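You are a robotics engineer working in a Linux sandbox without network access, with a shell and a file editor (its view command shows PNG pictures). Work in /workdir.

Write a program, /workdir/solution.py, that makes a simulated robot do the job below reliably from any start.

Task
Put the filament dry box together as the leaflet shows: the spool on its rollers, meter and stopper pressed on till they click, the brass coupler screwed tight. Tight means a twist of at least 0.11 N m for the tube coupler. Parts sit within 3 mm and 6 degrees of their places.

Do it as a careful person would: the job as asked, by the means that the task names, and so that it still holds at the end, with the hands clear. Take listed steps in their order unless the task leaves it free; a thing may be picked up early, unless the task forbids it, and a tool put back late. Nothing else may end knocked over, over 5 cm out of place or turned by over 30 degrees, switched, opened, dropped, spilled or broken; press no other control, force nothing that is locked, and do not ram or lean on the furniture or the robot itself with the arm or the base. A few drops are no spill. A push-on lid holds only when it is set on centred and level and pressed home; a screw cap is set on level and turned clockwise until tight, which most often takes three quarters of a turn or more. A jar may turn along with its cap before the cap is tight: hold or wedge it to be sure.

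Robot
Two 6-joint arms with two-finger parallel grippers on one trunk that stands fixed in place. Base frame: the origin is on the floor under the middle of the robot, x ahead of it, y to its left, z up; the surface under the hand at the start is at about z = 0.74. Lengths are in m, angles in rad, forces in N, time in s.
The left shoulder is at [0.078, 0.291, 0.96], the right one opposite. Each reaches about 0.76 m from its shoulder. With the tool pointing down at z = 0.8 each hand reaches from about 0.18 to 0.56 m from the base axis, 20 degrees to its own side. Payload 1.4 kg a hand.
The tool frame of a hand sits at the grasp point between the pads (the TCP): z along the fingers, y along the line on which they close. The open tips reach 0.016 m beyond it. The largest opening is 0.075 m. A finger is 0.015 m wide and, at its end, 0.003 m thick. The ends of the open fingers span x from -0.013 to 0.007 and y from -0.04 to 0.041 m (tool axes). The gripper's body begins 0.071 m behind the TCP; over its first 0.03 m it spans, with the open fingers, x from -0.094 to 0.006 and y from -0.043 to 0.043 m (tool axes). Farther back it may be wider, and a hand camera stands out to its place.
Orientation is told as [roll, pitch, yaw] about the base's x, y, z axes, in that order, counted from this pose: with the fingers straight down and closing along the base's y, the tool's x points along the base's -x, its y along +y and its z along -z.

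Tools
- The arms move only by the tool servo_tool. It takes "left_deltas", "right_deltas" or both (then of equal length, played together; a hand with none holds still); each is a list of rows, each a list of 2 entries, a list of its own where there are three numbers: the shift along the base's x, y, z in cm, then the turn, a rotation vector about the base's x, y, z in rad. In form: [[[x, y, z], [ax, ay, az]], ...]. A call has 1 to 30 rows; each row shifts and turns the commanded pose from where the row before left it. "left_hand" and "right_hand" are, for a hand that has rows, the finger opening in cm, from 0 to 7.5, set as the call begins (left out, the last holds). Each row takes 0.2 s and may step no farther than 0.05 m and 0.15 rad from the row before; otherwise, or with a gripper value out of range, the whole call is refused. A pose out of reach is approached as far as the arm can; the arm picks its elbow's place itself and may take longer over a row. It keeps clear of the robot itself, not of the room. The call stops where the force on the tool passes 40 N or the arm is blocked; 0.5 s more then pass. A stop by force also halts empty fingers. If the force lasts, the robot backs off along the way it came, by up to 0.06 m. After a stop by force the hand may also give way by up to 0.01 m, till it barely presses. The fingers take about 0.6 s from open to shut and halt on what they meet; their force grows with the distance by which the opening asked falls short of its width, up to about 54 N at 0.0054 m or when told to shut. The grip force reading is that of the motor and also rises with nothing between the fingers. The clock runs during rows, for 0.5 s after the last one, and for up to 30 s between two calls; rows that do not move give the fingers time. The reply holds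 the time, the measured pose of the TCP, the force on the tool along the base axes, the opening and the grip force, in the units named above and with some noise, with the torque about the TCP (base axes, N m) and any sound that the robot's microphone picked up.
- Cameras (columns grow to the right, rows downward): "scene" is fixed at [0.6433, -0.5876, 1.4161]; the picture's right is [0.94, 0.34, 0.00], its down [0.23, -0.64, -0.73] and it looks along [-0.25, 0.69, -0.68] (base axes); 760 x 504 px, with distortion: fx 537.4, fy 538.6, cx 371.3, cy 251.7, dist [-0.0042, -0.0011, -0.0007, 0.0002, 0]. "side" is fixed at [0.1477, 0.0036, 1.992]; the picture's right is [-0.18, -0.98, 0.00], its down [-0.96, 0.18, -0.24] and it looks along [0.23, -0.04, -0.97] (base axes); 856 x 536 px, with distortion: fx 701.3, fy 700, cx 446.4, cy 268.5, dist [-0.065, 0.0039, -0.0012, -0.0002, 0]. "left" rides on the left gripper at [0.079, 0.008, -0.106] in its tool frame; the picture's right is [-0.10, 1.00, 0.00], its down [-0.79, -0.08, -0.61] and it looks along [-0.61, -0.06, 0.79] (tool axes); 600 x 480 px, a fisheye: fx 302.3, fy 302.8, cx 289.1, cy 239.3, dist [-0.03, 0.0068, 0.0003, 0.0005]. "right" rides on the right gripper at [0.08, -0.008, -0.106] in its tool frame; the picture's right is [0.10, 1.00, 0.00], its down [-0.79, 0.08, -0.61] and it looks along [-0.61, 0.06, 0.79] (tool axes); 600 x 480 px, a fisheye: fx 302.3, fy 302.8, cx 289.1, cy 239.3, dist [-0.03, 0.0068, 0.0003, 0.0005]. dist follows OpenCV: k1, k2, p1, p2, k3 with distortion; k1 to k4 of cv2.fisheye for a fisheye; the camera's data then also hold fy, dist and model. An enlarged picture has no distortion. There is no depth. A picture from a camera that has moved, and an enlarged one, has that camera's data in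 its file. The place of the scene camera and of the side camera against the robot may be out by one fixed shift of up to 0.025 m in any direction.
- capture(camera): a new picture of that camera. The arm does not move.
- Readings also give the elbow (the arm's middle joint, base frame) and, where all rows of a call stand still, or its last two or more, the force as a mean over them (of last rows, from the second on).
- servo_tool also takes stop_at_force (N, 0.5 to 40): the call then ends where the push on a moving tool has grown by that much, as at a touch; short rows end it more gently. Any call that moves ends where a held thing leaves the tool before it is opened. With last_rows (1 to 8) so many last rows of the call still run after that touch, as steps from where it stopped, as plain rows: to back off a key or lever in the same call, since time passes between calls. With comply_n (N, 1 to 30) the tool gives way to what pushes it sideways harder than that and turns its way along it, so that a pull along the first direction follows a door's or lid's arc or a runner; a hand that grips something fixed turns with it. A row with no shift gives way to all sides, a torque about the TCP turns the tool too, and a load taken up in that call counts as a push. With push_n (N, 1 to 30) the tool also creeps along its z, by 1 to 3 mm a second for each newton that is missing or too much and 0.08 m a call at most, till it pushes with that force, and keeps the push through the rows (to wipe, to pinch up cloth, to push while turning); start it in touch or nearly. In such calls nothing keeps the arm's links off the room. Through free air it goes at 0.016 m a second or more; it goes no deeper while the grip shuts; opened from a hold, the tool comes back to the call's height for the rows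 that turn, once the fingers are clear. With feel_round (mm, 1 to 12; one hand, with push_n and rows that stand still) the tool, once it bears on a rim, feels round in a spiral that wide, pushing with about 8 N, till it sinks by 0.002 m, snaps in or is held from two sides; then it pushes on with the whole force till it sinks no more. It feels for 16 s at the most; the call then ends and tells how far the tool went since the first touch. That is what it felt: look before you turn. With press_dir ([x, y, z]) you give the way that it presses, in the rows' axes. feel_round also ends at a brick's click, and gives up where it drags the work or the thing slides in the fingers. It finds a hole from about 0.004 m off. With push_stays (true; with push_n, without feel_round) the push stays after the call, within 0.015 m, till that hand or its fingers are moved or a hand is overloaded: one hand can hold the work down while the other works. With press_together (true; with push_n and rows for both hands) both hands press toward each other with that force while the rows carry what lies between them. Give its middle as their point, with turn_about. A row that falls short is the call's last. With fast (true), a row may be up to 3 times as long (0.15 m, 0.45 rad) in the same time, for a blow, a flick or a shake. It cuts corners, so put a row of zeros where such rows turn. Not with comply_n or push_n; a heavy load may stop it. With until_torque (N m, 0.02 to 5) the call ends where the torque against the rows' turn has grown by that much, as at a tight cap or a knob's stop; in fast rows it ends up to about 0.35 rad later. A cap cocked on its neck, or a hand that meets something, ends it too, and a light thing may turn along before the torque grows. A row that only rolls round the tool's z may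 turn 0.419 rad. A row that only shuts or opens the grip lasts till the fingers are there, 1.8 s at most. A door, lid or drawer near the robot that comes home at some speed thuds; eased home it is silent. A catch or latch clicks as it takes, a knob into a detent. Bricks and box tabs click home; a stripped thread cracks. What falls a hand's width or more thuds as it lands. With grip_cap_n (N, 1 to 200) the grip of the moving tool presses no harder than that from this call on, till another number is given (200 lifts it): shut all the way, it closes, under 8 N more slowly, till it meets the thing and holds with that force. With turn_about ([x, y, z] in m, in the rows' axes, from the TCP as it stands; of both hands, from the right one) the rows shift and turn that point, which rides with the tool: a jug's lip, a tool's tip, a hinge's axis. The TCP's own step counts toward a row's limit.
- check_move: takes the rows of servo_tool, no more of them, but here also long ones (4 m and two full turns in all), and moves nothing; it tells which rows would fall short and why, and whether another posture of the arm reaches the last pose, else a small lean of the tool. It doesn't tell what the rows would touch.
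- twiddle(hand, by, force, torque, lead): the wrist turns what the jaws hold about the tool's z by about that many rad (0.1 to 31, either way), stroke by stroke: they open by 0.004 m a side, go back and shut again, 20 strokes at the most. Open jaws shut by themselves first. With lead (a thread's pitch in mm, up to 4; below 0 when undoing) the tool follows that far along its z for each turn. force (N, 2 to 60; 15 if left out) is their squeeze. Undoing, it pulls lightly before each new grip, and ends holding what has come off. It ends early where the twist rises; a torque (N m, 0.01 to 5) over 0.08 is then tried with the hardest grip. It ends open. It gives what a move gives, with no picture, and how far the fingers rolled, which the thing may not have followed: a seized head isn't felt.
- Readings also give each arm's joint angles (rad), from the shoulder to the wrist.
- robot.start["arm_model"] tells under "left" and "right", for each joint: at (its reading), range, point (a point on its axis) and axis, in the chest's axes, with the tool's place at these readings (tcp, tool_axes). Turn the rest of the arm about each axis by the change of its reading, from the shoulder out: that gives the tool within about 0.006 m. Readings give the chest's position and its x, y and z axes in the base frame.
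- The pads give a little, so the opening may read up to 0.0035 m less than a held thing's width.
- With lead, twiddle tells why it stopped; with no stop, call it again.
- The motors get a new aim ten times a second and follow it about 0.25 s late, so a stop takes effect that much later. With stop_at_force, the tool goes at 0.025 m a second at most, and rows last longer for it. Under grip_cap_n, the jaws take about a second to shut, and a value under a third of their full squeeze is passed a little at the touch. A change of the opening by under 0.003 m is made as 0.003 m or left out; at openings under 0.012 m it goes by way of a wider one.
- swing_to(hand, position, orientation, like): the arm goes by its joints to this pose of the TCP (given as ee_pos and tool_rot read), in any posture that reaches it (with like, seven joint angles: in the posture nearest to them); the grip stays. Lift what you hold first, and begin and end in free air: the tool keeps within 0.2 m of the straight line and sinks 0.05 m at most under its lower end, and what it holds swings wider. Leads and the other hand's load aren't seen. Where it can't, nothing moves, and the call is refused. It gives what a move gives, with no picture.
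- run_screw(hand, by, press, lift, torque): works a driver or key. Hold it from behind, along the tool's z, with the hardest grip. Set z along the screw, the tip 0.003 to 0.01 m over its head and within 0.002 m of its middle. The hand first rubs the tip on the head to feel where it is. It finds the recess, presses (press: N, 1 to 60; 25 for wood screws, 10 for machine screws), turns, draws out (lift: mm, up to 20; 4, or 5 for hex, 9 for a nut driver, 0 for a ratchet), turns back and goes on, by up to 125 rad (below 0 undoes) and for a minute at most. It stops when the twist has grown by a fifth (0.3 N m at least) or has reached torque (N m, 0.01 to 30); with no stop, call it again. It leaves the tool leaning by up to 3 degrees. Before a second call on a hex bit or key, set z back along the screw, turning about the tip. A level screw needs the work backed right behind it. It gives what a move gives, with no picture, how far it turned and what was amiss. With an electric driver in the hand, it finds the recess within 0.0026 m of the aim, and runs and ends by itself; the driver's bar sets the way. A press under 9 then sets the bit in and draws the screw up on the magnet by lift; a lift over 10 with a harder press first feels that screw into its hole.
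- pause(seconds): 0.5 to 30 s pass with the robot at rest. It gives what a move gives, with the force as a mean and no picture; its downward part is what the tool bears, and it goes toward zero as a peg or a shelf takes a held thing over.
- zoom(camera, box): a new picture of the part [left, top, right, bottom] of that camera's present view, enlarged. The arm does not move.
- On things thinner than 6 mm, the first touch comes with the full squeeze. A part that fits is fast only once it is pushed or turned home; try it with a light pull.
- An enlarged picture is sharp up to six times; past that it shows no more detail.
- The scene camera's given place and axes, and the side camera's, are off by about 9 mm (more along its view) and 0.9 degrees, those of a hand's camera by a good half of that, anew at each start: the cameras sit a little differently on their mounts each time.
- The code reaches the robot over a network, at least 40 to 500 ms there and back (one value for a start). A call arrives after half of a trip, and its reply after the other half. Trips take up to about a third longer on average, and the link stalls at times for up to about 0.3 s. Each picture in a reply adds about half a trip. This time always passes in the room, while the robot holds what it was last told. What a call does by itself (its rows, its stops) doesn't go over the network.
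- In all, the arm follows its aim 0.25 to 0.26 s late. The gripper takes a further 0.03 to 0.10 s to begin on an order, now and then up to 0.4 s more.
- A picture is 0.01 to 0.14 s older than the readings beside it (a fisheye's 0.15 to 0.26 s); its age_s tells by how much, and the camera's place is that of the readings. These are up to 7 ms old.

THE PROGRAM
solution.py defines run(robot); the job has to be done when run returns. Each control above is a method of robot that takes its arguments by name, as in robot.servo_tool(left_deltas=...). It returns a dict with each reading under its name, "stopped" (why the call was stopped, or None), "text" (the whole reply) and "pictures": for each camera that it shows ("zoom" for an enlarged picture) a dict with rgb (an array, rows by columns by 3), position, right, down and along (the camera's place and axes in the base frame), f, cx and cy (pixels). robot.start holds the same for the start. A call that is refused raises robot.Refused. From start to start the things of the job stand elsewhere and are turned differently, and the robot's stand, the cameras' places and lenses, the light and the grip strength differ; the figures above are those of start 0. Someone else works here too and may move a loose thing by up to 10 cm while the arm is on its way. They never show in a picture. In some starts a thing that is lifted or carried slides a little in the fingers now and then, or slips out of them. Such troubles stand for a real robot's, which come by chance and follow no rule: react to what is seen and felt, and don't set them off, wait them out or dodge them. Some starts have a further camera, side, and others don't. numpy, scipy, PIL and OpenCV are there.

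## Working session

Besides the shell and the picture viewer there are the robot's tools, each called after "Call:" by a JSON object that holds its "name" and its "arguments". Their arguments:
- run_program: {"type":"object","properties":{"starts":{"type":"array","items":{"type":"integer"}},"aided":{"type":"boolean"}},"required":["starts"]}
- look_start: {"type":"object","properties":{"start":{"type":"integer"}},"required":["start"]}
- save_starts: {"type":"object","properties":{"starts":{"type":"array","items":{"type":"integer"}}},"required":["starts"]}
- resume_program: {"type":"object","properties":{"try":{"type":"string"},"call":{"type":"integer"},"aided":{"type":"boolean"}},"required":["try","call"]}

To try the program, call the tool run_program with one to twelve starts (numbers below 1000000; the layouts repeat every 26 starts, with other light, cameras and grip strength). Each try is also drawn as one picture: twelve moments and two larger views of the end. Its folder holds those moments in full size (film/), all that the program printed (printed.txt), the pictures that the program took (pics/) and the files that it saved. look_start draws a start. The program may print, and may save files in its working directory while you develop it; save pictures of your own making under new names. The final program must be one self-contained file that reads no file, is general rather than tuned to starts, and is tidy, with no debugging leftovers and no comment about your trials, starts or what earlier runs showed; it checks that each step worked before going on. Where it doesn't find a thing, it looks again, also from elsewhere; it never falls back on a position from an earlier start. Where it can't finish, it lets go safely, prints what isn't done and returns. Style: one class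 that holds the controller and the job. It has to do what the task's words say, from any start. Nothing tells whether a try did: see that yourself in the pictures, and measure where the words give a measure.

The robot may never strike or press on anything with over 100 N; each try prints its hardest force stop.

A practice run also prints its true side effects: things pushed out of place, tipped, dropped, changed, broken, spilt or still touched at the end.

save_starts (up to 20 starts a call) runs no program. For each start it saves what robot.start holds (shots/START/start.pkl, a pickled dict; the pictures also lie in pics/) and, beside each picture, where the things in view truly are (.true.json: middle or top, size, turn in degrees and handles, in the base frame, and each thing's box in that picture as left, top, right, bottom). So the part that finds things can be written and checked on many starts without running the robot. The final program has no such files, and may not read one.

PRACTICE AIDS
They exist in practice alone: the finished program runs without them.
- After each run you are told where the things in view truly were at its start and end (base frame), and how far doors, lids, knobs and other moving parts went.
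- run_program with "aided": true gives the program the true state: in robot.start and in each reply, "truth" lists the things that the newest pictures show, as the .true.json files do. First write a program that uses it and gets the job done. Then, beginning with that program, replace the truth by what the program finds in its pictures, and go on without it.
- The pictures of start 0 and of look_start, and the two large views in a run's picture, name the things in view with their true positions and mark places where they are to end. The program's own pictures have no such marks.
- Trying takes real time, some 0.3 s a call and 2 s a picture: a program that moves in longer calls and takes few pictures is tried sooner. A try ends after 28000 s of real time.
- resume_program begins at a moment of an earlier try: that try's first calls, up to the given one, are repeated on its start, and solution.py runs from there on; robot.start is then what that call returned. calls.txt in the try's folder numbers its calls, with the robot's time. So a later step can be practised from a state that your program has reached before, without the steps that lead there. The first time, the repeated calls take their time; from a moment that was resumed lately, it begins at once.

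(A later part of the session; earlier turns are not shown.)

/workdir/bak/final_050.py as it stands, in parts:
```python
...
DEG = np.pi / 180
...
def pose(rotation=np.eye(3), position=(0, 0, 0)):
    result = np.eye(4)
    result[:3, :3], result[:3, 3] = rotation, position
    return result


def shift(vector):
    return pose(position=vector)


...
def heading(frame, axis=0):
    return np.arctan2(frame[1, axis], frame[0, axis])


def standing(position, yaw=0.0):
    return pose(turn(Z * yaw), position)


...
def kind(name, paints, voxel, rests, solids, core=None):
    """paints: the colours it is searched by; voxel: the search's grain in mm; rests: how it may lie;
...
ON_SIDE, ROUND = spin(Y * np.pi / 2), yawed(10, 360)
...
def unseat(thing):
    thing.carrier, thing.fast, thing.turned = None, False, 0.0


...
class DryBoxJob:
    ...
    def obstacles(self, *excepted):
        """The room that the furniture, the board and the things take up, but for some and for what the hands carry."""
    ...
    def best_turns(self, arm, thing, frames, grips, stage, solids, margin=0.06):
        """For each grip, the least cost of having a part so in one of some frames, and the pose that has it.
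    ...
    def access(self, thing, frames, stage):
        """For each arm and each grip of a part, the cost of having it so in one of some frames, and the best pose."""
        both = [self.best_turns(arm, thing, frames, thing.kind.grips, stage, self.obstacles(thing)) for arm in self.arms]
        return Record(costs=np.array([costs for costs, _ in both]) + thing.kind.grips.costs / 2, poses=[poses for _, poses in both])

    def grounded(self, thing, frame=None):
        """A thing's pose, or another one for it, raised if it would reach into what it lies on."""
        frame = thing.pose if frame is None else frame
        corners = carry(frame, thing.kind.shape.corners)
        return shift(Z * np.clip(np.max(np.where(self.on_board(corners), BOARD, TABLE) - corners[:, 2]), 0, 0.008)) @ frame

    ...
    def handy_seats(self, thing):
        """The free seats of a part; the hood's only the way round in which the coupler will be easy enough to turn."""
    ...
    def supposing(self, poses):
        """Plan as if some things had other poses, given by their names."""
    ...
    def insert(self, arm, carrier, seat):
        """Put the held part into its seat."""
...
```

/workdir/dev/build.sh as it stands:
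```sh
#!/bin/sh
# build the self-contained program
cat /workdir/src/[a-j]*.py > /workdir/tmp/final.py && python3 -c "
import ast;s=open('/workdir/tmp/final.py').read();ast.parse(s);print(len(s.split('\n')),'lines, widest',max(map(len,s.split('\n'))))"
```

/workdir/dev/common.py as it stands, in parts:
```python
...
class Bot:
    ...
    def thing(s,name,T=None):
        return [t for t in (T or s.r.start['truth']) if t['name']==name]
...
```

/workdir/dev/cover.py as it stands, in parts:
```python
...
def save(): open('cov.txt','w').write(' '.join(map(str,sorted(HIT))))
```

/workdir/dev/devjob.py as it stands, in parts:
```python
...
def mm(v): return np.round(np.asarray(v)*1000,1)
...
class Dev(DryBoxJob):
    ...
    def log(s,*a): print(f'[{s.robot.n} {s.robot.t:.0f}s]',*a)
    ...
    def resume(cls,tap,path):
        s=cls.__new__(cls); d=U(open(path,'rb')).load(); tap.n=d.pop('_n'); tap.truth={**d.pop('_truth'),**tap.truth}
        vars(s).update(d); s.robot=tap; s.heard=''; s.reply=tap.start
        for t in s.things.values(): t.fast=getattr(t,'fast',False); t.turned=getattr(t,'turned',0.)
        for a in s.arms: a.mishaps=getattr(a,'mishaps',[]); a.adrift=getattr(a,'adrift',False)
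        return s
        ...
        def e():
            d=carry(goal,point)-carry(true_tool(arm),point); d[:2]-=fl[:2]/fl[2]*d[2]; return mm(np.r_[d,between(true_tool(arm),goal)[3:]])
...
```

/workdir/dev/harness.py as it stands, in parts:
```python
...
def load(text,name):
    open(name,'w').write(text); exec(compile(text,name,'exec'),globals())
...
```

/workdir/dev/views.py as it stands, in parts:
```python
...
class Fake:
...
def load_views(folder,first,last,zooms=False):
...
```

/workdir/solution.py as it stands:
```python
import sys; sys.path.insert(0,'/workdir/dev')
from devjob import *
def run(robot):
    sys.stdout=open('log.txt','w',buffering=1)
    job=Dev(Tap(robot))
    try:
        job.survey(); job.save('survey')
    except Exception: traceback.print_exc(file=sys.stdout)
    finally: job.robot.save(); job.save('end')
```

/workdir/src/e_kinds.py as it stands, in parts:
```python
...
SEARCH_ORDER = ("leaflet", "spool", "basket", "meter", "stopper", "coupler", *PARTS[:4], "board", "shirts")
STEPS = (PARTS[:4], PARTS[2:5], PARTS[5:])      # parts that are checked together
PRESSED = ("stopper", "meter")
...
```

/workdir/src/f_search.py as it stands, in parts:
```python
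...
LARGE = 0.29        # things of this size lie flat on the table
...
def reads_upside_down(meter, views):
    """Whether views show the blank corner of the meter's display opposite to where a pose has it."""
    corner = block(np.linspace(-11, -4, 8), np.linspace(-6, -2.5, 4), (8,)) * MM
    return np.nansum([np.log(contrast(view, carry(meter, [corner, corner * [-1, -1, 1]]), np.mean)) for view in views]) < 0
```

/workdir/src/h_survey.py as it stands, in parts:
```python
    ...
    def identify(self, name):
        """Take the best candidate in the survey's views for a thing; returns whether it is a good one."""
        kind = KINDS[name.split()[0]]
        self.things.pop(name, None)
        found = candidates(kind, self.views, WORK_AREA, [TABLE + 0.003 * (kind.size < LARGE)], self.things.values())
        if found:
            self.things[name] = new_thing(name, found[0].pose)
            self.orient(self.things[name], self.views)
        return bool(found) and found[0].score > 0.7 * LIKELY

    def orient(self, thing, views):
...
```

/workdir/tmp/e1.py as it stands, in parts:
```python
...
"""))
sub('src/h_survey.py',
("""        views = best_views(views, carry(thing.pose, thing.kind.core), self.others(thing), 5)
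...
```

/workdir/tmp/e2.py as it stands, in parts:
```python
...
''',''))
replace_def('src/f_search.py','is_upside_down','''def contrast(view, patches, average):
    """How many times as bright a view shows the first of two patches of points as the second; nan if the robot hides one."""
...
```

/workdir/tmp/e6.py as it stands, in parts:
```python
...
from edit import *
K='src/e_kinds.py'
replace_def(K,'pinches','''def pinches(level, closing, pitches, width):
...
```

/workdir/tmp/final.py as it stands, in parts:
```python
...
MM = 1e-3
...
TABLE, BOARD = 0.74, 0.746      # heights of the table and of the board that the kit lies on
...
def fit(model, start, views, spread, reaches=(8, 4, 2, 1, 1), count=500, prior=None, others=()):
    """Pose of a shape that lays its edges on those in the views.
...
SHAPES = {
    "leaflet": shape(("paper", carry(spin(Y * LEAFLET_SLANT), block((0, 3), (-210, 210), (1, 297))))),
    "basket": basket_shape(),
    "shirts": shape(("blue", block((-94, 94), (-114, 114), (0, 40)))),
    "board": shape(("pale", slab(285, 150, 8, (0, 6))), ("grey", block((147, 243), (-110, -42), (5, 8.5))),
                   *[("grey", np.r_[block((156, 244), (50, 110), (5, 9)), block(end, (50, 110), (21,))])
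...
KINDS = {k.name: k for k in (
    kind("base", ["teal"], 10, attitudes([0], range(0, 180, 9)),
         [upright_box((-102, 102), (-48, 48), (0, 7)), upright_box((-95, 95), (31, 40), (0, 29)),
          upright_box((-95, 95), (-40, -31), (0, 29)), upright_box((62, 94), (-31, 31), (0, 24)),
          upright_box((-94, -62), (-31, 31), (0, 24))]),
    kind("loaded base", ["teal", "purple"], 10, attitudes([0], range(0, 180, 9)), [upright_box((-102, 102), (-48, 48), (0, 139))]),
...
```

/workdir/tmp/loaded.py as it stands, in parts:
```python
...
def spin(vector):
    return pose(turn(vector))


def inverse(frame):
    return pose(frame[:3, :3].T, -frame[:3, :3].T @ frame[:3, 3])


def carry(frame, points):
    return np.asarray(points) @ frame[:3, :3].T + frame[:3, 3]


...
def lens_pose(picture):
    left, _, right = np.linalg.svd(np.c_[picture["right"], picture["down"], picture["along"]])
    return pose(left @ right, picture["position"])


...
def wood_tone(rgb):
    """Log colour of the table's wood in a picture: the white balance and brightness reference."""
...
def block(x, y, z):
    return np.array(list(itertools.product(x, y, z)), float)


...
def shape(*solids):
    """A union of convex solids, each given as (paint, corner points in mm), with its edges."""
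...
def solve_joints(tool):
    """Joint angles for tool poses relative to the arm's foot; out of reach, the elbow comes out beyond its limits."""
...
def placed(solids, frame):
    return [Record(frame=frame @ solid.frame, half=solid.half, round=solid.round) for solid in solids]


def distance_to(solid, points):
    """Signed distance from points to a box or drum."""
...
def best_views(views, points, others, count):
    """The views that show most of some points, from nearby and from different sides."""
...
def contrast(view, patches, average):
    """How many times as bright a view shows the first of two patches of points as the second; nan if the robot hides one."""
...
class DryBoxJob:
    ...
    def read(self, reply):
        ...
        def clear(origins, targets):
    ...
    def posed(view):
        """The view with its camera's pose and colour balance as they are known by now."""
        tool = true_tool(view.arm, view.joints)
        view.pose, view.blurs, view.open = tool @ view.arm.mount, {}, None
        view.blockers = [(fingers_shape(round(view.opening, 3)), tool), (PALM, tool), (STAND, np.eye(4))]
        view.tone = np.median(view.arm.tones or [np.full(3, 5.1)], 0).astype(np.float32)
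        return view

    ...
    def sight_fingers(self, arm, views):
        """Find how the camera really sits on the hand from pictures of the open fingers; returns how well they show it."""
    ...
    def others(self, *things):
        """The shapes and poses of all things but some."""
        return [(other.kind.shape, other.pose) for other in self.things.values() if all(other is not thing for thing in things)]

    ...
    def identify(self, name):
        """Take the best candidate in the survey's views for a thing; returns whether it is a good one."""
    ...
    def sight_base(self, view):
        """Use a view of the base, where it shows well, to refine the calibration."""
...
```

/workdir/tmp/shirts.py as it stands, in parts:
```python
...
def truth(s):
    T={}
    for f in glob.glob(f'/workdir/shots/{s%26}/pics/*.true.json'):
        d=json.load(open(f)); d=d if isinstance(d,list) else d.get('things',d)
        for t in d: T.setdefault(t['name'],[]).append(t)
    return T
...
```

View /workdir/tmp/m.png

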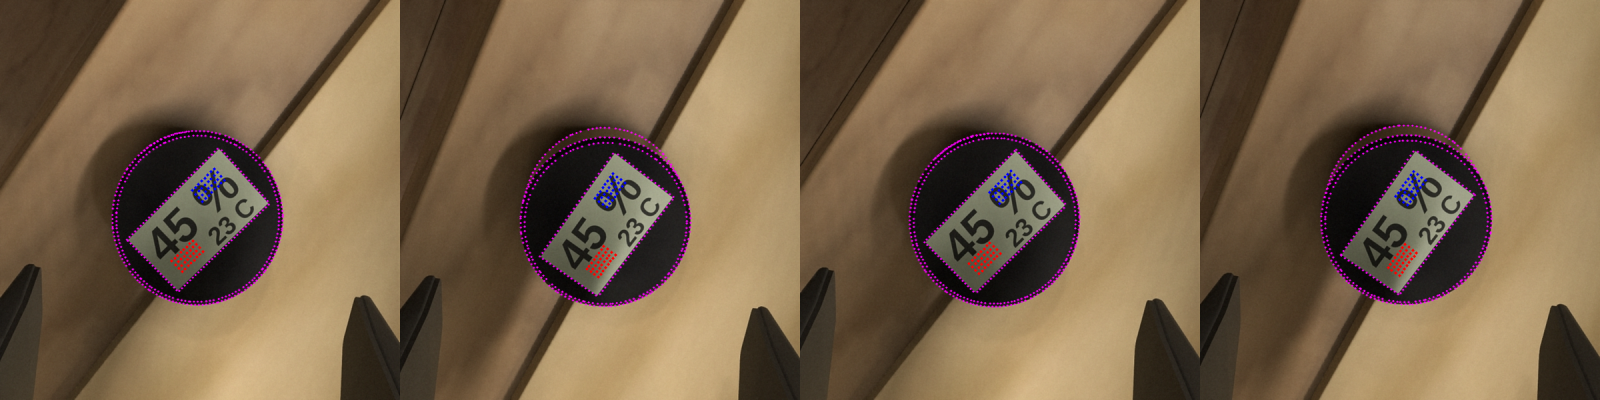

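```bash
cd /workdir; cp bak/final_050.py solution.py; grep -v "^\[" runs/054_start191/log.txt | head -30; cat > tmp/r191.py <<'E'
import sys,time; sys.path.insert(0,'/workdir/dev')
from views import *
np.set_printoptions(precision=3,suppress=True,linewidth=190)
job=Dev.resume(Fake(),'runs/054_start191/state_end.pkl'); print('lost',[t.name for t in job.lost]); job.lost=[]
for n,t in job.things.items(): print(n,t.pose[:3,3],round(heading(t.pose)/DEG),t.pose[:3,2])
print('board',job.board.pose[:3,3],heading(job.board.pose)/DEG)
for name in ('roller 1','roller 2'):
  h=job.things[name]; G=h.kind.grips
  tk=job.access(h,[job.grounded(h)],'take'); st=job.access(h,job.handy_seats(h),'seat')
  print(name,'take',tk.costs.min(1),'seat',st.costs.min(1),'joined',(tk.costs+st.costs).min())
  for other in job.things.values():
    if other is not h:
        with job.supposing({other.name:shift(-Z)@other.pose}):
            a=job.access(h,[job.grounded(h)],'take').costs.min(); b=job.access(h,job.handy_seats(h),'seat').costs.min()
            if a!=tk.costs.min() or b!=st.costs.min(): print('   without',other.name,a,b)
E
cat > tmp/s190.py <<'E'
import sys,time; sys.path.insert(0,'/workdir/dev')
from views import *
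np.set_printoptions(precision=3,suppress=True,linewidth=190)
job=Dev.resume(Fake(),'runs/051_start164/state_end.pkl'); job.lost=[]
h=job.things['stopper']; unseat(h); G=h.kind.grips
print(job.things['hood'].pose[:3,3],heading(job.things['hood'].pose)/DEG)
for x in (.169,.174,.18,.185,.19):
  for yaw in (6,96,186,276):
    h.pose=standing([x,-.049,.7485],yaw*DEG)@ON_SIDE
    out=[]
    for m in (.06,.04,.02,.0):
        c=[job.best_turns(arm,h,[job.grounded(h)],G,'take',job.obstacles(h),m)[0] for arm in job.arms]; out.append([(int(np.isfinite(e).sum()),round(float(e.min()),1)) for e in c])
    print(x,yaw,out)
E
python3 tmp/r191.py > tmp/o1.txt 2>&1 & python3 tmp/s190.py > tmp/o2.txt 2>&1; wait; cat tmp/o1.txt tmp/o2.txt; cat runs/053_start190/pics/$(ls runs/053_start190/pics | grep zoom.json | sort -n | tail -1)
```

```text
    cand hood 1 levels 10s [(23, 47, [527, 227, 747]), (17, 39, [526, 226, 748]), (10, 29, [516, 228, 746])]
    cand hood 1 levels 3s [(22, 64, [520, 228, 747]), (17, 58, [520, 228, 746]), (4, 36, [522, 228, 746])]
    cand leaflet 1 levels 4s [(47, 75, [705, -54, 743]), (46, 72, [705, -54, 744]), (41, 69, [705, -51, 742])]
    cand spool 1 levels 4s [(32, 46, [589, -329, 796]), (24, 45, [589, -329, 795]), (15, 39, [584, -325, 794])]
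    cand basket 1 levels 14s [(15, 38, [544, -489, 741]), (13, 36, [547, -490, 740]), (2, 25, [585, -26, 740])]
    cand meter 1 levels 12s [(26, 46, [383, 66, 757]), (24, 45, [383, 66, 757]), (24, 40, [383, 66, 758])]
    cand stopper 1 levels 3s [(64, 101, [368, -13, 755]), (53, 87, [368, -14, 754]), (51, 86, [369, -13, 754])]
    cand coupler 1 levels 10s [(22, 46, [363, 161, 756]), (17, 34, [362, 162, 753]), (21, 33, [426, 516, 751])]
    cand roller 1 levels 3s [(39, 79, [442, -314, 752]), (16, 60, [440, -160, 756]), (19, 47, [397, 484, 767])]
    cand roller 1 levels 3s [(16, 60, [440, -160, 756]), (19, 47, [397, 484, 767]), (9, 45, [440, -160, 753])]
    cand cartridge 1 levels 5s [(27, 62, [660, -68, 777]), (21, 58, [428, -111, 777]), (20, 53, [428, -111, 776])]
    cand cartridge 1 levels 5s [(21, 58, [428, -111, 777]), (20, 53, [428, -111, 776]), (19, 48, [427, -111, 777])]
    cand board 1 levels 5s [(37, 63, [514, 6, 740]), (9, 32, [535, -392, 740]), (5, 29, [460, -26, 741])]
    cand shirts 1 levels 1s [(15, 33, [518, 463, 740]), (6, 15, [576, 466, 740])]
lost []
base [0.567 0.047 0.744] 88 [0.001 0.009 1.   ]
hood [0.52  0.228 0.747] -9 [ 0.018 -0.003  1.   ]
leaflet [ 0.705 -0.054  0.743] 2 [0.001 0.002 1.   ]
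spool [ 0.589 -0.329  0.796] 104 [-0.012  0.63   0.777]
basket [ 0.544 -0.489  0.741] 0 [-0.  0.  1.]
meter [0.383 0.066 0.757] 14 [ 0.011 -0.025  1.   ]
stopper [ 0.369 -0.013  0.755] -8 [0.019 0.004 1.   ]
coupler [0.363 0.161 0.756] -1 [0.056 0.01  0.998]
roller 1 [ 0.442 -0.314  0.752] -36 [ 0.313  0.949 -0.037]
roller 2 [ 0.44  -0.16   0.755] -148 [ 1.     0.008 -0.007]
cartridge 1 [ 0.66  -0.068  0.777] 93 [-0.018 -0.001  1.   ]
cartridge 2 [ 0.428 -0.111  0.777] 104 [-0.002 -0.01   1.   ]
shirts [0.518 0.463 0.739] 93 [-0. -0.  1.]
board [0.514 0.006 0.74 ] -89.53726233788407
roller 1 take [  inf 0.012] seat [0.274 0.563] joined 1.1461983754818381
   without base 0.01214496437570297 inf
roller 2 take [3.521 0.566] seat [0.274 0.563] joined inf
   without base 0.5662330628997572 inf
   without cartridge 2 0.358066434173072 0.2744252959308931
[ 0.385 -0.041  0.753] -90.64358917174151
0.169 6 [[(0, inf), (0, inf)], [(0, inf), (0, inf)], [(0, inf), (0, inf)], [(0, inf), (0, inf)]]
0.169 96 [[(0, inf), (0, inf)], [(0, inf), (0, inf)], [(0, inf), (0, inf)], [(0, inf), (0, inf)]]
0.169 186 [[(0, inf), (0, inf)], [(0, inf), (0, inf)], [(0, inf), (0, inf)], [(0, inf), (0, inf)]]
0.169 276 [[(0, inf), (0, inf)], [(0, inf), (0, inf)], [(0, inf), (0, inf)], [(0, inf), (0, inf)]]
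0.174 6 [[(0, inf), (0, inf)], [(0, inf), (0, inf)], [(0, inf), (1, 4.8)], [(0, inf), (1, 4.8)]]
0.174 96 [[(0, inf), (0, inf)], [(0, inf), (0, inf)], [(0, inf), (1, 4.7)], [(0, inf), (1, 4.7)]]
0.174 186 [[(0, inf), (0, inf)], [(0, inf), (0, inf)], [(0, inf), (1, 4.8)], [(0, inf), (1, 4.8)]]
0.174 276 [[(0, inf), (0, inf)], [(0, inf), (0, inf)], [(0, inf), (1, 4.7)], [(0, inf), (1, 4.7)]]
0.18 6 [[(0, inf), (1, 4.1)], [(1, 4.8), (1, 4.1)], [(1, 4.8), (1, 4.1)], [(1, 4.8), (1, 4.1)]]
0.18 96 [[(0, inf), (1, 4.1)], [(0, inf), (1, 4.1)], [(1, 4.7), (1, 4.1)], [(1, 4.7), (1, 4.1)]]
0.18 186 [[(0, inf), (1, 4.1)], [(1, 4.8), (1, 4.1)], [(1, 4.8), (1, 4.1)], [(1, 4.8), (1, 4.1)]]
0.18 276 [[(0, inf), (1, 4.1)], [(0, inf), (1, 4.1)], [(1, 4.7), (1, 4.1)], [(1, 4.7), (1, 4.1)]]
0.185 6 [[(1, 4.2), (1, 4.6)], [(1, 3.9), (1, 3.9)], [(2, 3.9), (1, 3.9)], [(2, 3.9), (1, 3.9)]]
0.185 96 [[(1, 4.2), (0, inf)], [(1, 4.2), (0, inf)], [(1, 4.2), (1, 3.9)], [(1, 4.2), (1, 3.9)]]
0.185 186 [[(1, 4.2), (1, 4.6)], [(1, 3.9), (1, 3.9)], [(2, 3.9), (1, 3.9)], [(2, 3.9), (1, 3.9)]]
0.185 276 [[(1, 4.2), (0, inf)], [(1, 4.2), (0, inf)], [(1, 4.2), (1, 3.9)], [(1, 4.2), (1, 3.9)]]
0.19 6 [[(2, 3.8), (0, inf)], [(2, 3.8), (1, 4.0)], [(2, 3.8), (1, 4.0)], [(2, 3.8), (1, 4.0)]]
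0.19 96 [[(0, inf), (0, inf)], [(1, 4.5), (0, inf)], [(1, 4.0), (0, inf)], [(1, 4.0), (0, inf)]]
0.19 186 [[(2, 3.8), (0, inf)], [(2, 3.8), (1, 4.0)], [(2, 3.8), (1, 4.0)], [(2, 3.8), (1, 4.0)]]
0.19 276 [[(0, inf), (0, inf)], [(1, 4.5), (0, inf)], [(1, 4.0), (0, inf)], [(1, 4.0), (0, inf)]]
{"position": [0.3452, 0.0089, 0.9389], "right": [-0.2422, -0.9491, 0.2016], "down": [-0.5311, 0.3035, 0.7911], "along": [-0.8119, 0.0845, -0.5775], "f": 1447.2, "cx": -134.4, "cy": 813.8, "age_s": 0.249}
```

```bash
cd /workdir; paste <(head -46 runs/053_start191/calls.txt) <(head -46 runs/054_start191/calls.txt) | awk 'NR<8||NR>30'; python3 - <<'E'
import glob,os,json,cv2,numpy as np
key=lambda f:int(os.path.basename(f).split('_')[0])
A,B=[[f for f in sorted(glob.glob(f'/workdir/runs/{r}_start191/pics/*.png'),key=key) if key(f)] for r in('053','054')]
for a,b in zip(A,B):
    ia,ib=cv2.imread(a),cv2.imread(b)
    print(os.path.basename(a),os.path.basename(b),json.load(open(a[:-3]+'json'))['position'],json.load(open(b[:-3]+'json'))['position'], ia.shape==ib.shape and round(float(np.abs(ia.astype(int)-ib).mean()),2))
E
sed -n 44,60p runs/053_start191/calls.txt | tr '\n' ';'
```

```text
1 6.3 s servo_tool	1 6.3 s servo_tool
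2 6.6 s capture	2 6.6 s capture
3 11.8 s servo_tool	3 11.8 s servo_tool
4 12.0 s zoom	4 12.0 s zoom
5 13.1 s capture	5 13.2 s capture
6 17.6 s servo_tool	6 17.6 s servo_tool
7 17.8 s zoom	7 17.8 s zoom
31 95.6 s servo_tool	31 84.4 s servo_tool
32 95.9 s capture	32 84.6 s zoom
33 100.4 s servo_tool	33 87.0 s capture
34 100.7 s capture	34 94.3 s servo_tool
35 108.0 s servo_tool	35 96.2 s servo_tool
36 111.2 s servo_tool	36 96.5 s capture
37 111.5 s capture	37 101.8 s servo_tool
38 114.6 s servo_tool	38 102.0 s capture
39 114.9 s capture	39 106.7 s servo_tool
40 119.1 s servo_tool	40 107.0 s capture
41 153.2 s servo_tool	41 110.7 s servo_tool
42 153.5 s capture	42 111.0 s capture
43 158.6 s servo_tool	43 117.1 s servo_tool
44 158.9 s capture	
45 162.7 s servo_tool	
46 163.0 s capture	
003_right.png 003_right.png [0.1867, -0.463, 1.0804] [0.1867, -0.463, 1.0804] 0.03
006_zoom.png 006_zoom.png [0.2775, -0.1297, 1.1659] [0.2774, -0.1295, 1.1653] 4.98
007_right.png 007_right.png [0.2774, -0.1297, 1.166] [0.2773, -0.1295, 1.1654] 2.13
010_zoom.png 010_zoom.png [0.2856, 0.0657, 1.1085] [0.2868, 0.0664, 1.1099] 12.93
011_right.png 011_right.png [0.2856, 0.0659, 1.1086] [0.2867, 0.0666, 1.11] 6.92
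014_right.png 014_right.png [0.3327, -0.2269, 1.1341] [0.3371, -0.2265, 1.1323] 7.69
016_right.png 016_right.png [0.408, -0.2587, 1.1548] [0.2597, -0.1603, 1.1565] 36.0
019_right.png 019_right.png [0.2551, -0.1563, 1.1619] [0.3256, -0.1657, 1.1633] 37.78
021_right.png 021_right.png [0.3347, -0.0532, 1.1258] [0.4715, -0.2929, 1.1507] 40.56
024_right.png 024_right.png [0.5287, -0.1858, 1.0678] [0.5282, -0.1827, 1.0689] 3.8
027_right.png 027_right.png [0.3545, -0.1655, 1.0926] [0.3431, -0.4701, 1.1121] 49.03
030_left.png 030_right.png [0.1853, 0.4515, 1.094] [0.3493, -0.2138, 1.1152] 63.13
034_zoom.png 033_left.png [0.2818, 0.0407, 1.1114] [0.1846, 0.4524, 1.0942] False
035_left.png 036_zoom.png [0.2817, 0.0406, 1.1116] [0.2428, 0.2455, 1.1477] False
038_zoom.png 037_left.png [0.243, 0.2375, 1.1326] [0.2427, 0.2455, 1.1477] False
039_left.png 040_zoom.png [0.2429, 0.2375, 1.1325] [0.259, 0.0903, 1.1015] False
042_left.png 041_left.png [0.3705, 0.2052, 1.0665] [0.2589, 0.0902, 1.1014] 50.57
045_left.png 044_zoom.png [0.3319, 0.2095, 1.1288] [0.2411, 0.1896, 1.1197] False
047_left.png 045_left.png [0.3515, 0.0456, 1.1025] [0.2412, 0.1898, 1.1198] 68.22
052_left.png 050_left.png [0.3769, 0.1404, 1.1717] [0.3168, 0.2244, 1.1083] 72.52
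055_left.png 053_left.png [0.484, 0.2563, 1.0658] [0.3521, 0.1551, 1.1033] 53.63
059_right.png 055_left.png [0.3928, -0.3478, 0.9924] [0.5406, 0.1996, 1.0846] 92.48
061_right.png 058_left.png [0.4265, -0.3837, 1.0159] [0.3845, 0.421, 1.1122] 88.22
44 158.9 s capture;45 162.7 s servo_tool;46 163.0 s capture;47 166.9 s servo_tool;48 167.1 s capture;49 199.5 s servo_tool;50 199.8 s capture;51 202.4 s servo_tool;52 202.6 s capture;53 206.0 s servo_tool;54 206.3 s capture;55 210.0 s servo_tool;56 210.2 s capture;57 234.6 s servo_tool;58 234.8 s capture;59 240.6 s servo_tool;60 240.8 s capture;
```

```bash
cd /workdir; cat > tmp/re191.py <<'E'
import sys,json; sys.path.insert(0,'/workdir/dev')
from views import *
np.set_printoptions(precision=3,suppress=True,linewidth=190)
key=lambda f:int(os.path.basename(f).split('_')[0])
F=[f for f in sorted(glob.glob('runs/053_start191/pics/*.png'),key=key) if key(f)]
fake=Fake(); fake.start=pickle.load(open('runs/054_start191/tape.pkl','rb'))['start']
job=Dev(fake)
def view(i):
    f=F[i]; z='zoom' in f; w=F[i+1] if z else f; arm=job.arms['right' in w]; jw=json.load(open(w[:-3]+'json')); j=json.load(open(f[:-3]+'json'))
    arm.joints=solve_joints(inverse(arm.foot)@lens_pose(jw)@inverse(arm.reported_mount)); rgb=cv2.imread(f)[...,::-1].copy()
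    if not z and job.board is None:
        t=wood_tone(rgb)
        if t is not None: arm.tones.append(t)
    return job.posed(Record(rgb=rgb,lens={x:j[x] for x in('f','cx','cy')} if z else arm.lens,arm=arm,joints=arm.joints,opening=OPEN))
for lo,hi in((0,11),(11,21)):
    view(lo); own=[]
    for i in range(lo+1,hi):
        v=view(i)
        if 'zoom' in F[i]: own.append(v); job.sight_fingers(v.arm,own)
        else: job.views.append(v); job.sight_base(v); v.blurs.clear()
job.views=[job.posed(v) for v in job.views]
print([ (n,job.identify(n)) for n in ('hood',*SEARCH_ORDER)])
job.board,job.unseen=job.things.pop('board'),[]
os.chdir('tmp'); job.save('survey')
for n,t in job.things.items(): print(n,t.pose[:3,3],round(heading(t.pose)/DEG),t.pose[:3,2])
print('board',job.board.pose[:3,3],heading(job.board.pose)/DEG)
for name in ('roller 1',):
  h=job.things[name]
  tk=job.access(h,[job.grounded(h)],'take'); st=job.access(h,job.handy_seats(h),'seat')
  print(name,'take',tk.costs.min(1),'seat',st.costs.min(1),'joined',(tk.costs+st.costs).min())
  for other in job.things.values():
    if other is not h and other.name!='base':
        with job.supposing({other.name:shift(-Z)@other.pose}):
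            a=job.access(h,[job.grounded(h)],'take').costs.min(); b=job.access(h,job.handy_seats(h),'seat').costs.min()
            if a!=tk.costs.min() or b!=st.costs.min(): print('   without',other.name,a,b)
E
cat > tmp/mread.py <<'E'
import sys,json; sys.path.insert(0,'/workdir/dev')
from views import *
corner = block(np.linspace(-11, -4, 8), np.linspace(-6, -2.5, 4), (8,)) * MM
AV={'mean':np.mean,'min/max':lambda s:s.min()/s.max(),'mean/max':lambda s:s.mean()/s.max(),'min':np.min,'p15/p85':lambda s:np.percentile(s,15)/np.percentile(s,85),'min2/max':lambda s:s.min()**2/s.max()}
def row(P,views): return ' '.join(f"{n} {np.nansum([np.log(contrast(v, carry(P, [corner, corner * [-1, -1, 1]]), a)) for v in views]):+.2f}" for n,a in AV.items())
for f in sorted(glob.glob('runs/05[124]_start*/state_survey.pkl')):
    job=Dev.resume(Fake(),f); m=job.things['meter']; T=job.robot.truth.get('meter')
    if not T or m.pose[2,2]<.7: continue
    d=(heading(m.pose)/DEG-T[0]['yaw']+180)%360-180; P=m.pose@spin(Z*np.pi*(abs(d)>90))
    V=best_views(job.views,carry(P,m.kind.core),job.others(m),5)
    print(f[5:17],round(d),'survey',row(P,V),flush=True)
k=KINDS['meter']
for f in sorted(glob.glob('runs/053_start194/pics/*_zoom.png'),key=lambda f:int(os.path.basename(f).split('_')[0]))[-2:]:
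    j=json.load(open(f[:-3]+'json')); rgb=cv2.imread(f)[...,::-1].copy()
    v=Record(rgb=rgb,lens={x:j[x] for x in('f','cx','cy')},pose=lens_pose(j),blurs={},open=None,blockers=[],tone=wood_tone(cv2.imread(sorted(glob.glob('runs/053_start194/pics/*_right.png'))[3])[...,::-1].copy()).astype(np.float32))
    P=fit(k.shape,standing([.25,-.211,.752],80*DEG),[v],[.01]*3+[.15]*3,(8,5,3,2,1,.7),500).pose; print('194 close',row(P,[v]))
E
python3 tmp/re191.py > tmp/o1.txt 2>&1 & python3 tmp/mread.py > tmp/o2.txt 2>&1; wait; cat tmp/o1.txt tmp/o2.txt
```

```text
[0 0s]   fingers right 0.47 [-3.8  1.   3.9  8.   1.6 -2.1]
[0 0s]   fingers right 0.50 [-3.1  1.7  5.8 14.5  0.1 -4.2]
[0 0s]   fingers left 0.43 [0.2 3.6 4.5 1.9 3.6 2.6]
[0 0s]   fingers left 0.53 [ 1.2  2.3  5.3 -5.3  0.3 -2.7]
    cand hood 1 levels 3s [(25, 66, [521, 226, 744]), (18, 59, [520, 229, 745]), (4, 36, [516, 230, 741])]
    cand leaflet 1 levels 4s [(41, 65, [705, -55, 741]), (34, 62, [701, -58, 745]), (36, 61, [702, -58, 745])]
    cand spool 1 levels 3s [(31, 49, [582, -332, 797]), (8, 33, [580, -330, 796]), (7, 24, [577, -334, 788])]
    cand basket 1 levels 14s [(19, 29, [540, -505, 740]), (2, 26, [579, 30, 740]), (2, 26, [570, -16, 740])]
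    cand meter 1 levels 4s [(29, 49, [380, 65, 754]), (30, 49, [380, 65, 754]), (28, 42, [380, 65, 754])]
[0 0s]   ORIENT meter by 180 now 4 []
    cand stopper 1 levels 3s [(57, 96, [366, -16, 754]), (47, 83, [365, -16, 752]), (50, 83, [366, -16, 753])]
    cand coupler 1 levels 12s [(21, 47, [365, 161, 751]), (16, 38, [364, 161, 747]), (17, 36, [363, 161, 746])]
    cand roller 1 levels 3s [(40, 71, [437, -316, 755]), (20, 62, [435, -164, 760]), (15, 48, [433, -164, 756])]
    cand roller 1 levels 3s [(20, 62, [435, -164, 760]), (15, 48, [433, -164, 756]), (9, 33, [453, 412, 760])]
    cand cartridge 1 levels 6s [(25, 62, [655, -72, 777]), (22, 61, [424, -114, 777]), (16, 49, [423, -115, 777])]
    cand cartridge 1 levels 6s [(22, 61, [424, -114, 777]), (16, 49, [423, -115, 777]), (18, 49, [424, -114, 778])]
    cand board 1 levels 5s [(27, 54, [510, 2, 741]), (18, 40, [517, -396, 741]), (6, 31, [460, -28, 740])]
    cand shirts 1 levels 2s [(8, 25, [525, 465, 740]), (4, 19, [519, 406, 740]), (2, 13, [506, 335, 740])]
[('hood', np.True_), ('leaflet', np.True_), ('spool', np.True_), ('basket', np.False_), ('meter', np.True_), ('stopper', np.True_), ('coupler', np.True_), ('roller 1', np.True_), ('roller 2', np.True_), ('cartridge 1', np.True_), ('cartridge 2', np.True_), ('board', np.True_), ('shirts', np.False_)]
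[0 0s] checkpoint survey
base [0.564 0.044 0.745] 87 [-0.     0.008  1.   ]
hood [0.521 0.226 0.744] -9 [-0.008  0.007  1.   ]
leaflet [ 0.705 -0.055  0.741] 3 [-0.     0.001  1.   ]
spool [ 0.582 -0.332  0.797] 60 [0.025 0.622 0.782]
basket [ 0.54  -0.505  0.74 ] 0 [0. 0. 1.]
meter [0.38  0.065 0.754] -11 [-0.074  0.006  0.997]
stopper [ 0.366 -0.016  0.754] -1 [-0.009  0.008  1.   ]
coupler [0.365 0.161 0.751] 0 [-0.006  0.056  0.998]
roller 1 [ 0.437 -0.316  0.755] -131 [ 0.324  0.943 -0.081]
roller 2 [ 0.435 -0.164  0.76 ] 53 [1.    0.022 0.02 ]
cartridge 1 [ 0.655 -0.072  0.777] 93 [0.004 0.048 0.999]
cartridge 2 [ 0.424 -0.113  0.777] 105 [ 0.012 -0.026  1.   ]
shirts [0.525 0.465 0.74 ] 86 [ 0. -0.  1.]
board [0.51  0.002 0.741] -89.59258219292853
roller 1 take [ inf 0.01] seat [0.275 0.566] joined 0.836908695091332
051_start153 -2 survey mean +0.00 min/max +0.00 mean/max +0.00 min +0.00 p15/p85 +0.00 min2/max +0.00
051_start164 1 survey mean +0.00 min/max +0.00 mean/max +0.00 min +0.00 p15/p85 +0.00 min2/max +0.00
051_start165 0 survey mean +0.00 min/max +0.00 mean/max +0.00 min +0.00 p15/p85 +0.00 min2/max +0.00
051_start166 1 survey mean +0.00 min/max +0.00 mean/max +0.00 min +0.00 p15/p85 +0.00 min2/max +0.00
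051_start167 0 survey mean +0.00 min/max +0.00 mean/max +0.00 min +0.00 p15/p85 +0.00 min2/max +0.00
051_start168 -1 survey mean +0.00 min/max +0.00 mean/max +0.00 min +0.00 p15/p85 +0.00 min2/max +0.00
051_start169 0 survey mean +0.00 min/max +0.00 mean/max +0.00 min +0.00 p15/p85 +0.00 min2/max +0.00
051_start170 0 survey mean +0.00 min/max +0.00 mean/max +0.00 min +0.00 p15/p85 +0.00 min2/max +0.00
051_start171 -1 survey mean +0.00 min/max +0.00 mean/max +0.00 min +0.00 p15/p85 +0.00 min2/max +0.00
051_start172 -1 survey mean +0.00 min/max +0.00 mean/max +0.00 min +0.00 p15/p85 +0.00 min2/max +0.00
051_start173 -2 survey mean +0.00 min/max +0.00 mean/max +0.00 min +0.00 p15/p85 +0.00 min2/max +0.00
051_start179 -2 survey mean +0.00 min/max +0.00 mean/max +0.00 min +0.00 p15/p85 +0.00 min2/max +0.00
052_start167 1 survey mean +0.00 min/max +0.00 mean/max +0.00 min +0.00 p15/p85 +0.00 min2/max +0.00
052_start170 0 survey mean +0.00 min/max +0.00 mean/max +0.00 min +0.00 p15/p85 +0.00 min2/max +0.00
052_start174 2 survey mean +0.00 min/max +0.00 mean/max +0.00 min +0.00 p15/p85 +0.00 min2/max +0.00
052_start175 -3 survey mean +0.00 min/max +0.00 mean/max +0.00 min +0.00 p15/p85 +0.00 min2/max +0.00
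052_start176 -2 survey mean +0.00 min/max +0.00 mean/max +0.00 min +0.00 p15/p85 +0.00 min2/max +0.00
052_start177 -1 survey mean +0.00 min/max +0.00 mean/max +0.00 min +0.00 p15/p85 +0.00 min2/max +0.00
052_start178 0 survey mean +0.00 min/max +0.00 mean/max +0.00 min +0.00 p15/p85 +0.00 min2/max +0.00
052_start180 5 survey mean +0.00 min/max +0.00 mean/max +0.00 min +0.00 p15/p85 +0.00 min2/max +0.00
052_start181 -3 survey mean +0.00 min/max +0.00 mean/max +0.00 min +0.00 p15/p85 +0.00 min2/max +0.00
052_start182 2 survey mean +0.00 min/max +0.00 mean/max +0.00 min +0.00 p15/p85 +0.00 min2/max +0.00
052_start183 1 survey mean +0.00 min/max +0.00 mean/max +0.00 min +0.00 p15/p85 +0.00 min2/max +0.00
052_start184 1 survey mean +0.00 min/max +0.00 mean/max +0.00 min +0.00 p15/p85 +0.00 min2/max +0.00
054_start191 3 survey mean +0.00 min/max +0.00 mean/max +0.00 min +0.00 p15/p85 +0.00 min2/max +0.00
054_start194 0 survey mean +0.00 min/max +0.00 mean/max +0.00 min +0.00 p15/p85 +0.00 min2/max +0.00
194 close mean -0.06 min/max +1.19 mean/max +0.28 min +0.85 p15/p85 +1.12 min2/max +2.04
194 close mean +0.16 min/max +0.98 mean/max +0.10 min +1.03 p15/p85 +0.96 min2/max +2.01
```

```bash
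cd /workdir; cmp solution.py bak/final_050.py && echo "solution = final_050"; sed -n 56,153p runs/053_start191/calls.txt | awk '{printf "%s:%s ",$2,substr($4,1,1)}'
```

```text
solution = final_050
210.2:c 234.6:s 234.8:c 240.6:s 240.8:c 243.8:s 244.1:c 249.1:s 249.3:c 281.7:s 282.0:c 284.7:s 285.0:c 290.7:s 290.9:c 293.5:s 293.8:c 318.4:s 318.6:c 322.0:s 322.3:c 325.6:s 325.9:c 329.4:s 329.6:c 354.2:s 354.5:c 360.4:s 360.6:c 363.8:s 364.0:c 367.5:s 367.9:c 400.5:s 400.8:c 404.1:s 404.4:c 408.2:s 408.4:c 411.9:s 412.2:c 444.1:s 444.3:c 447.5:s 447.7:c 453.4:s 453.7:c 456.7:s 456.9:c 479.6:s 479.8:c 483.2:s 483.4:c 488.4:s 488.6:c 491.4:s 491.6:c 524.3:s 524.6:c 530.8:s 531.0:c 533.6:s 533.9:c 538.5:s 538.7:c 561.9:s 562.1:c 566.4:s 566.6:c 569.4:s 569.6:c 573.4:s 573.6:c 607.0:s 607.3:c 610.4:s 610.8:c 616.6:s 616.8:c 620.9:s 621.2:c 655.6:s 655.8:c 658.4:s 658.7:c 664.5:s 664.7:c 667.9:s 668.1:c 690.8:s 691.0:c 694.4:s 694.6:c 699.2:s 699.5:c 704.0:s 704.2:c 739.1:s 
```

```bash
cd /workdir; python3 - <<'E'
def sub(f,a,b):
    s=open(f).read(); assert s.count(a)==1,(f,a); open(f,'w').write(s.replace(a,b))
sub('src/f_search.py','''    """Whether views show the blank corner of the meter's display opposite to where a pose has it."""
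    corner = block(np.linspace(-11, -4, 8), np.linspace(-6, -2.5, 4), (8,)) * MM
    return np.nansum([np.log(contrast(view, carry(meter, [corner, corner * [-1, -1, 1]]), np.mean)) for view in views]) < 0''',
'''    """Whether views show the blank corner of the meter's display opposite to where a pose has it.

    It is told from the printed corner by being both brighter and more even, since it may lie in a shadow.
    """
    corner = block(np.linspace(-11, -4, 8), np.linspace(-6, -2.5, 4), (8,)) * MM
    corners = carry(meter, [corner, corner * [-1, -1, 1]])
    return np.nansum([np.log(contrast(view, corners, lambda shades: shades.min() ** 2 / shades.max())) for view in views]) < 0''')
sub('src/h_survey.py','''        """Take the best candidate in the survey's views for a thing; returns whether it is a good one."""
''','''        """Take the best candidate in the survey's views for a thing; returns whether it is a good one.

        A bystander can't be where the base or the hood is. Its colour tells little, so its edges count double.
        """
''')
sub('src/h_survey.py','''[TABLE + 0.003 * (kind.size < LARGE)], self.things.values())
''','''[TABLE + 0.003 * (kind.size < LARGE)], self.things.values())
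        if name in BYSTANDERS:
            box_parts = [carry(thing.pose, thing.kind.shape.centre) for thing in self.things.values() if thing.name in ("base", "hood")]
            found = [each for each in sorted(found, key=lambda each: -each.score - each.support)
                     if all(distance_to(solid, middle) > 0 for solid in placed(kind.solids, each.pose) for middle in box_parts)]
''')
sub('src/e_kinds.py','''STEPS = (''','''BYSTANDERS = ("leaflet", "basket", "shirts")
STEPS = (''')
E
sh dev/build.sh
cat > tmp/mread.py <<'E'
import sys,json,re; sys.path.insert(0,'/workdir/dev')
from views import *
corner = block(np.linspace(-11, -4, 8), np.linspace(-6, -2.5, 4), (8,)) * MM
AV={'old':np.mean,'new':lambda s:s.min()**2/s.max()}
def row(P,views): return ' '.join(f"{n} {np.nansum([np.log(contrast(v, carry(P, [corner, corner * [-1, -1, 1]]), a)) for v in views]):+.2f}" for n,a in AV.items())
for f in sorted(glob.glob('runs/05[12]_start*/state_survey.pkl'))[int(sys.argv[1])::2]:
    d0=os.path.dirname(f); s=Dev.resume(Fake(),f); m=s.things['meter']; T=s.robot.truth.get('meter'); n0=s.robot.n
    if not T or m.pose[2,2]<.7: continue
    d=(heading(m.pose)/DEG-T[0]['yaw']+180)%360-180; P=m.pose@spin(Z*np.pi*(abs(d)>90))
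    job,V=load_views(d0,1,n0); V=best_views(V,carry(P,m.kind.core),s.others(m),5); out=f'{f[5:17]} survey {row(P,V)}'
    ns=re.findall(r'^\[(\d+) \d+s\]\s+refit meter',open(d0+'/log.txt').read(),re.M)
    if ns:
        v=load_views(d0,int(ns[0]),int(ns[0]),True)[1][0]; r=fit(m.kind.shape,P,[v],[.005]*3+[.08]*3,(10,6,4,2,1,.7),500); out+=f' | close sup {r.support:.2f} {row(r.pose,[v])}'
    print(out,flush=True)
E
cat > tmp/rerank.py <<'E'
import glob,re,ast
n=0;ch=[]
for f in sorted(glob.glob('/workdir/runs/0[45]*_start*/log.txt')):
    for k,l in re.findall(r'cand (leaflet|basket|shirts) 1 levels \d+s (\[.*\])',open(f).read()):
        c=ast.literal_eval(l)
        if not c: continue
        n+=1; b=max(c,key=lambda e:e[0]+e[1])
        if max(abs(x-y) for x,y in zip(b[2],c[0][2]))>10: ch.append((f[14:26],k,c[0],b))
print(n,'recorded searches;',len(ch),'change by >10 mm'); [print(x) for x in ch]
E
python3 tmp/rerank.py
timeout 70 python3 tmp/mread.py 0 > tmp/o1.txt 2>&1 & timeout 70 python3 tmp/mread.py 1 > tmp/o2.txt 2>&1; wait; cat tmp/o1.txt tmp/o2.txt
```

```text
2362 lines, widest 140
202 recorded searches; 1 change by >10 mm
('044_start9/l', 'basket', (9, 30, [547, -528, 740]), (13, 29, [546, -488, 740]))
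051_start153 survey old +1.21 new +3.10 | close sup 0.56 old +0.42 new +3.88
051_start165 survey old +1.09 new +2.30 | close sup 0.75 old +0.27 new +1.90
051_start167 survey old +1.25 new +3.00
051_start169 survey old +0.87 new +3.10 | close sup 0.64 old +0.52 new +2.61
051_start171 survey old +1.17 new +3.14 | close sup 0.63 old +0.29 new +3.00
051_start173 survey old +0.72 new +1.73 | close sup 0.72 old +0.39 new +3.07
052_start167 survey old +1.43 new +4.24 | close sup 0.72 old +0.37 new +2.97
052_start174 survey old +0.83 new +2.75 | close sup 0.46 old +0.24 new +2.98
052_start176 survey old +0.96 new +1.55 | close sup 0.68 old +0.39 new +2.33
052_start178 survey old +0.92 new +1.34
052_start181 survey old +0.90 new +2.32 | close sup 0.73 old +0.25 new +2.35
052_start183 survey old +1.38 new +2.81 | close sup 0.66 old +0.49 new +3.07
051_start164 survey old +1.55 new +5.04 | close sup 0.49 old +0.61 new +3.77
051_start166 survey old +1.03 new +2.29 | close sup 0.63 old +0.08 new +2.08
051_start168 survey old +1.64 new +4.64 | close sup 0.73 old +0.09 new +2.15
051_start170 survey old +0.67 new +1.43 | close sup 0.69 old +0.00 new +0.00
051_start172 survey old +0.69 new +2.76 | close sup 0.71 old +0.24 new +2.99
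051_start179 survey old +1.27 new +3.11 | close sup 0.46 old +0.38 new +3.44
052_start170 survey old +1.36 new +4.29 | close sup 0.80 old +0.00 new +0.00
052_start175 survey old +1.71 new +4.46 | close sup 0.69 old +0.53 new +2.68
052_start177 survey old +1.86 new +5.78 | close sup 0.63 old +0.37 new +3.49
052_start180 survey old +1.08 new +3.22 | close sup 0.72 old +0.51 new +2.79
052_start182 survey old +0.88 new +1.56 | close sup 0.72 old +0.29 new +2.76
052_start184 survey old +1.65 new +4.24 | close sup 0.71 old +0.26 new +2.23
```

```bash
cd /workdir; cat > tmp/id.py <<'E'
import sys; sys.path.insert(0,'/workdir/dev')
from views import *
job=Dev.resume(Fake(),'tmp/state_survey.pkl')
for n in ('leaflet','basket','shirts'): print(n,job.identify(n),mm(job.things[n].pose[:3,3]))
for p in ([.579,.03,.74],[.57,-.016,.74]): print('false basket rejected:',not all(distance_to(s,carry(job.things['base'].pose,SHAPES['base'].centre))>0 for s in placed(KINDS['basket'].solids,standing(p))))
E
python3 tmp/id.py | cut -c1-150; cp tmp/final.py bak/final_055.py; cp -r src bak/src_055; cp bak/final_055.py solution.py; python3 -m py_compile solution.py && echo compiled; grep -c "truth\|pickle" solution.py
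```

```text
    cand leaflet 1 levels 4s [(44, 73, [703, -60, 743]), (42, 66, [705, -55, 741]), (21, 47, [703, 5, 741])]
leaflet True [702.6 -59.7 743.4]
    cand basket 1 levels 12s [(19, 29, [540, -506, 740]), (3, 25, [579, -30, 740]), (2, 25, [580, 30, 740])]
basket False [ 540.4 -505.6  739.8]
    cand shirts 1 levels 1s [(8, 25, [525, 465, 740]), (4, 19, [519, 406, 740]), (3, 13, [601, 463, 740])]
shirts False [524.8 465.4 740.2]
false basket rejected: True
false basket rejected: True
compiled
0
```

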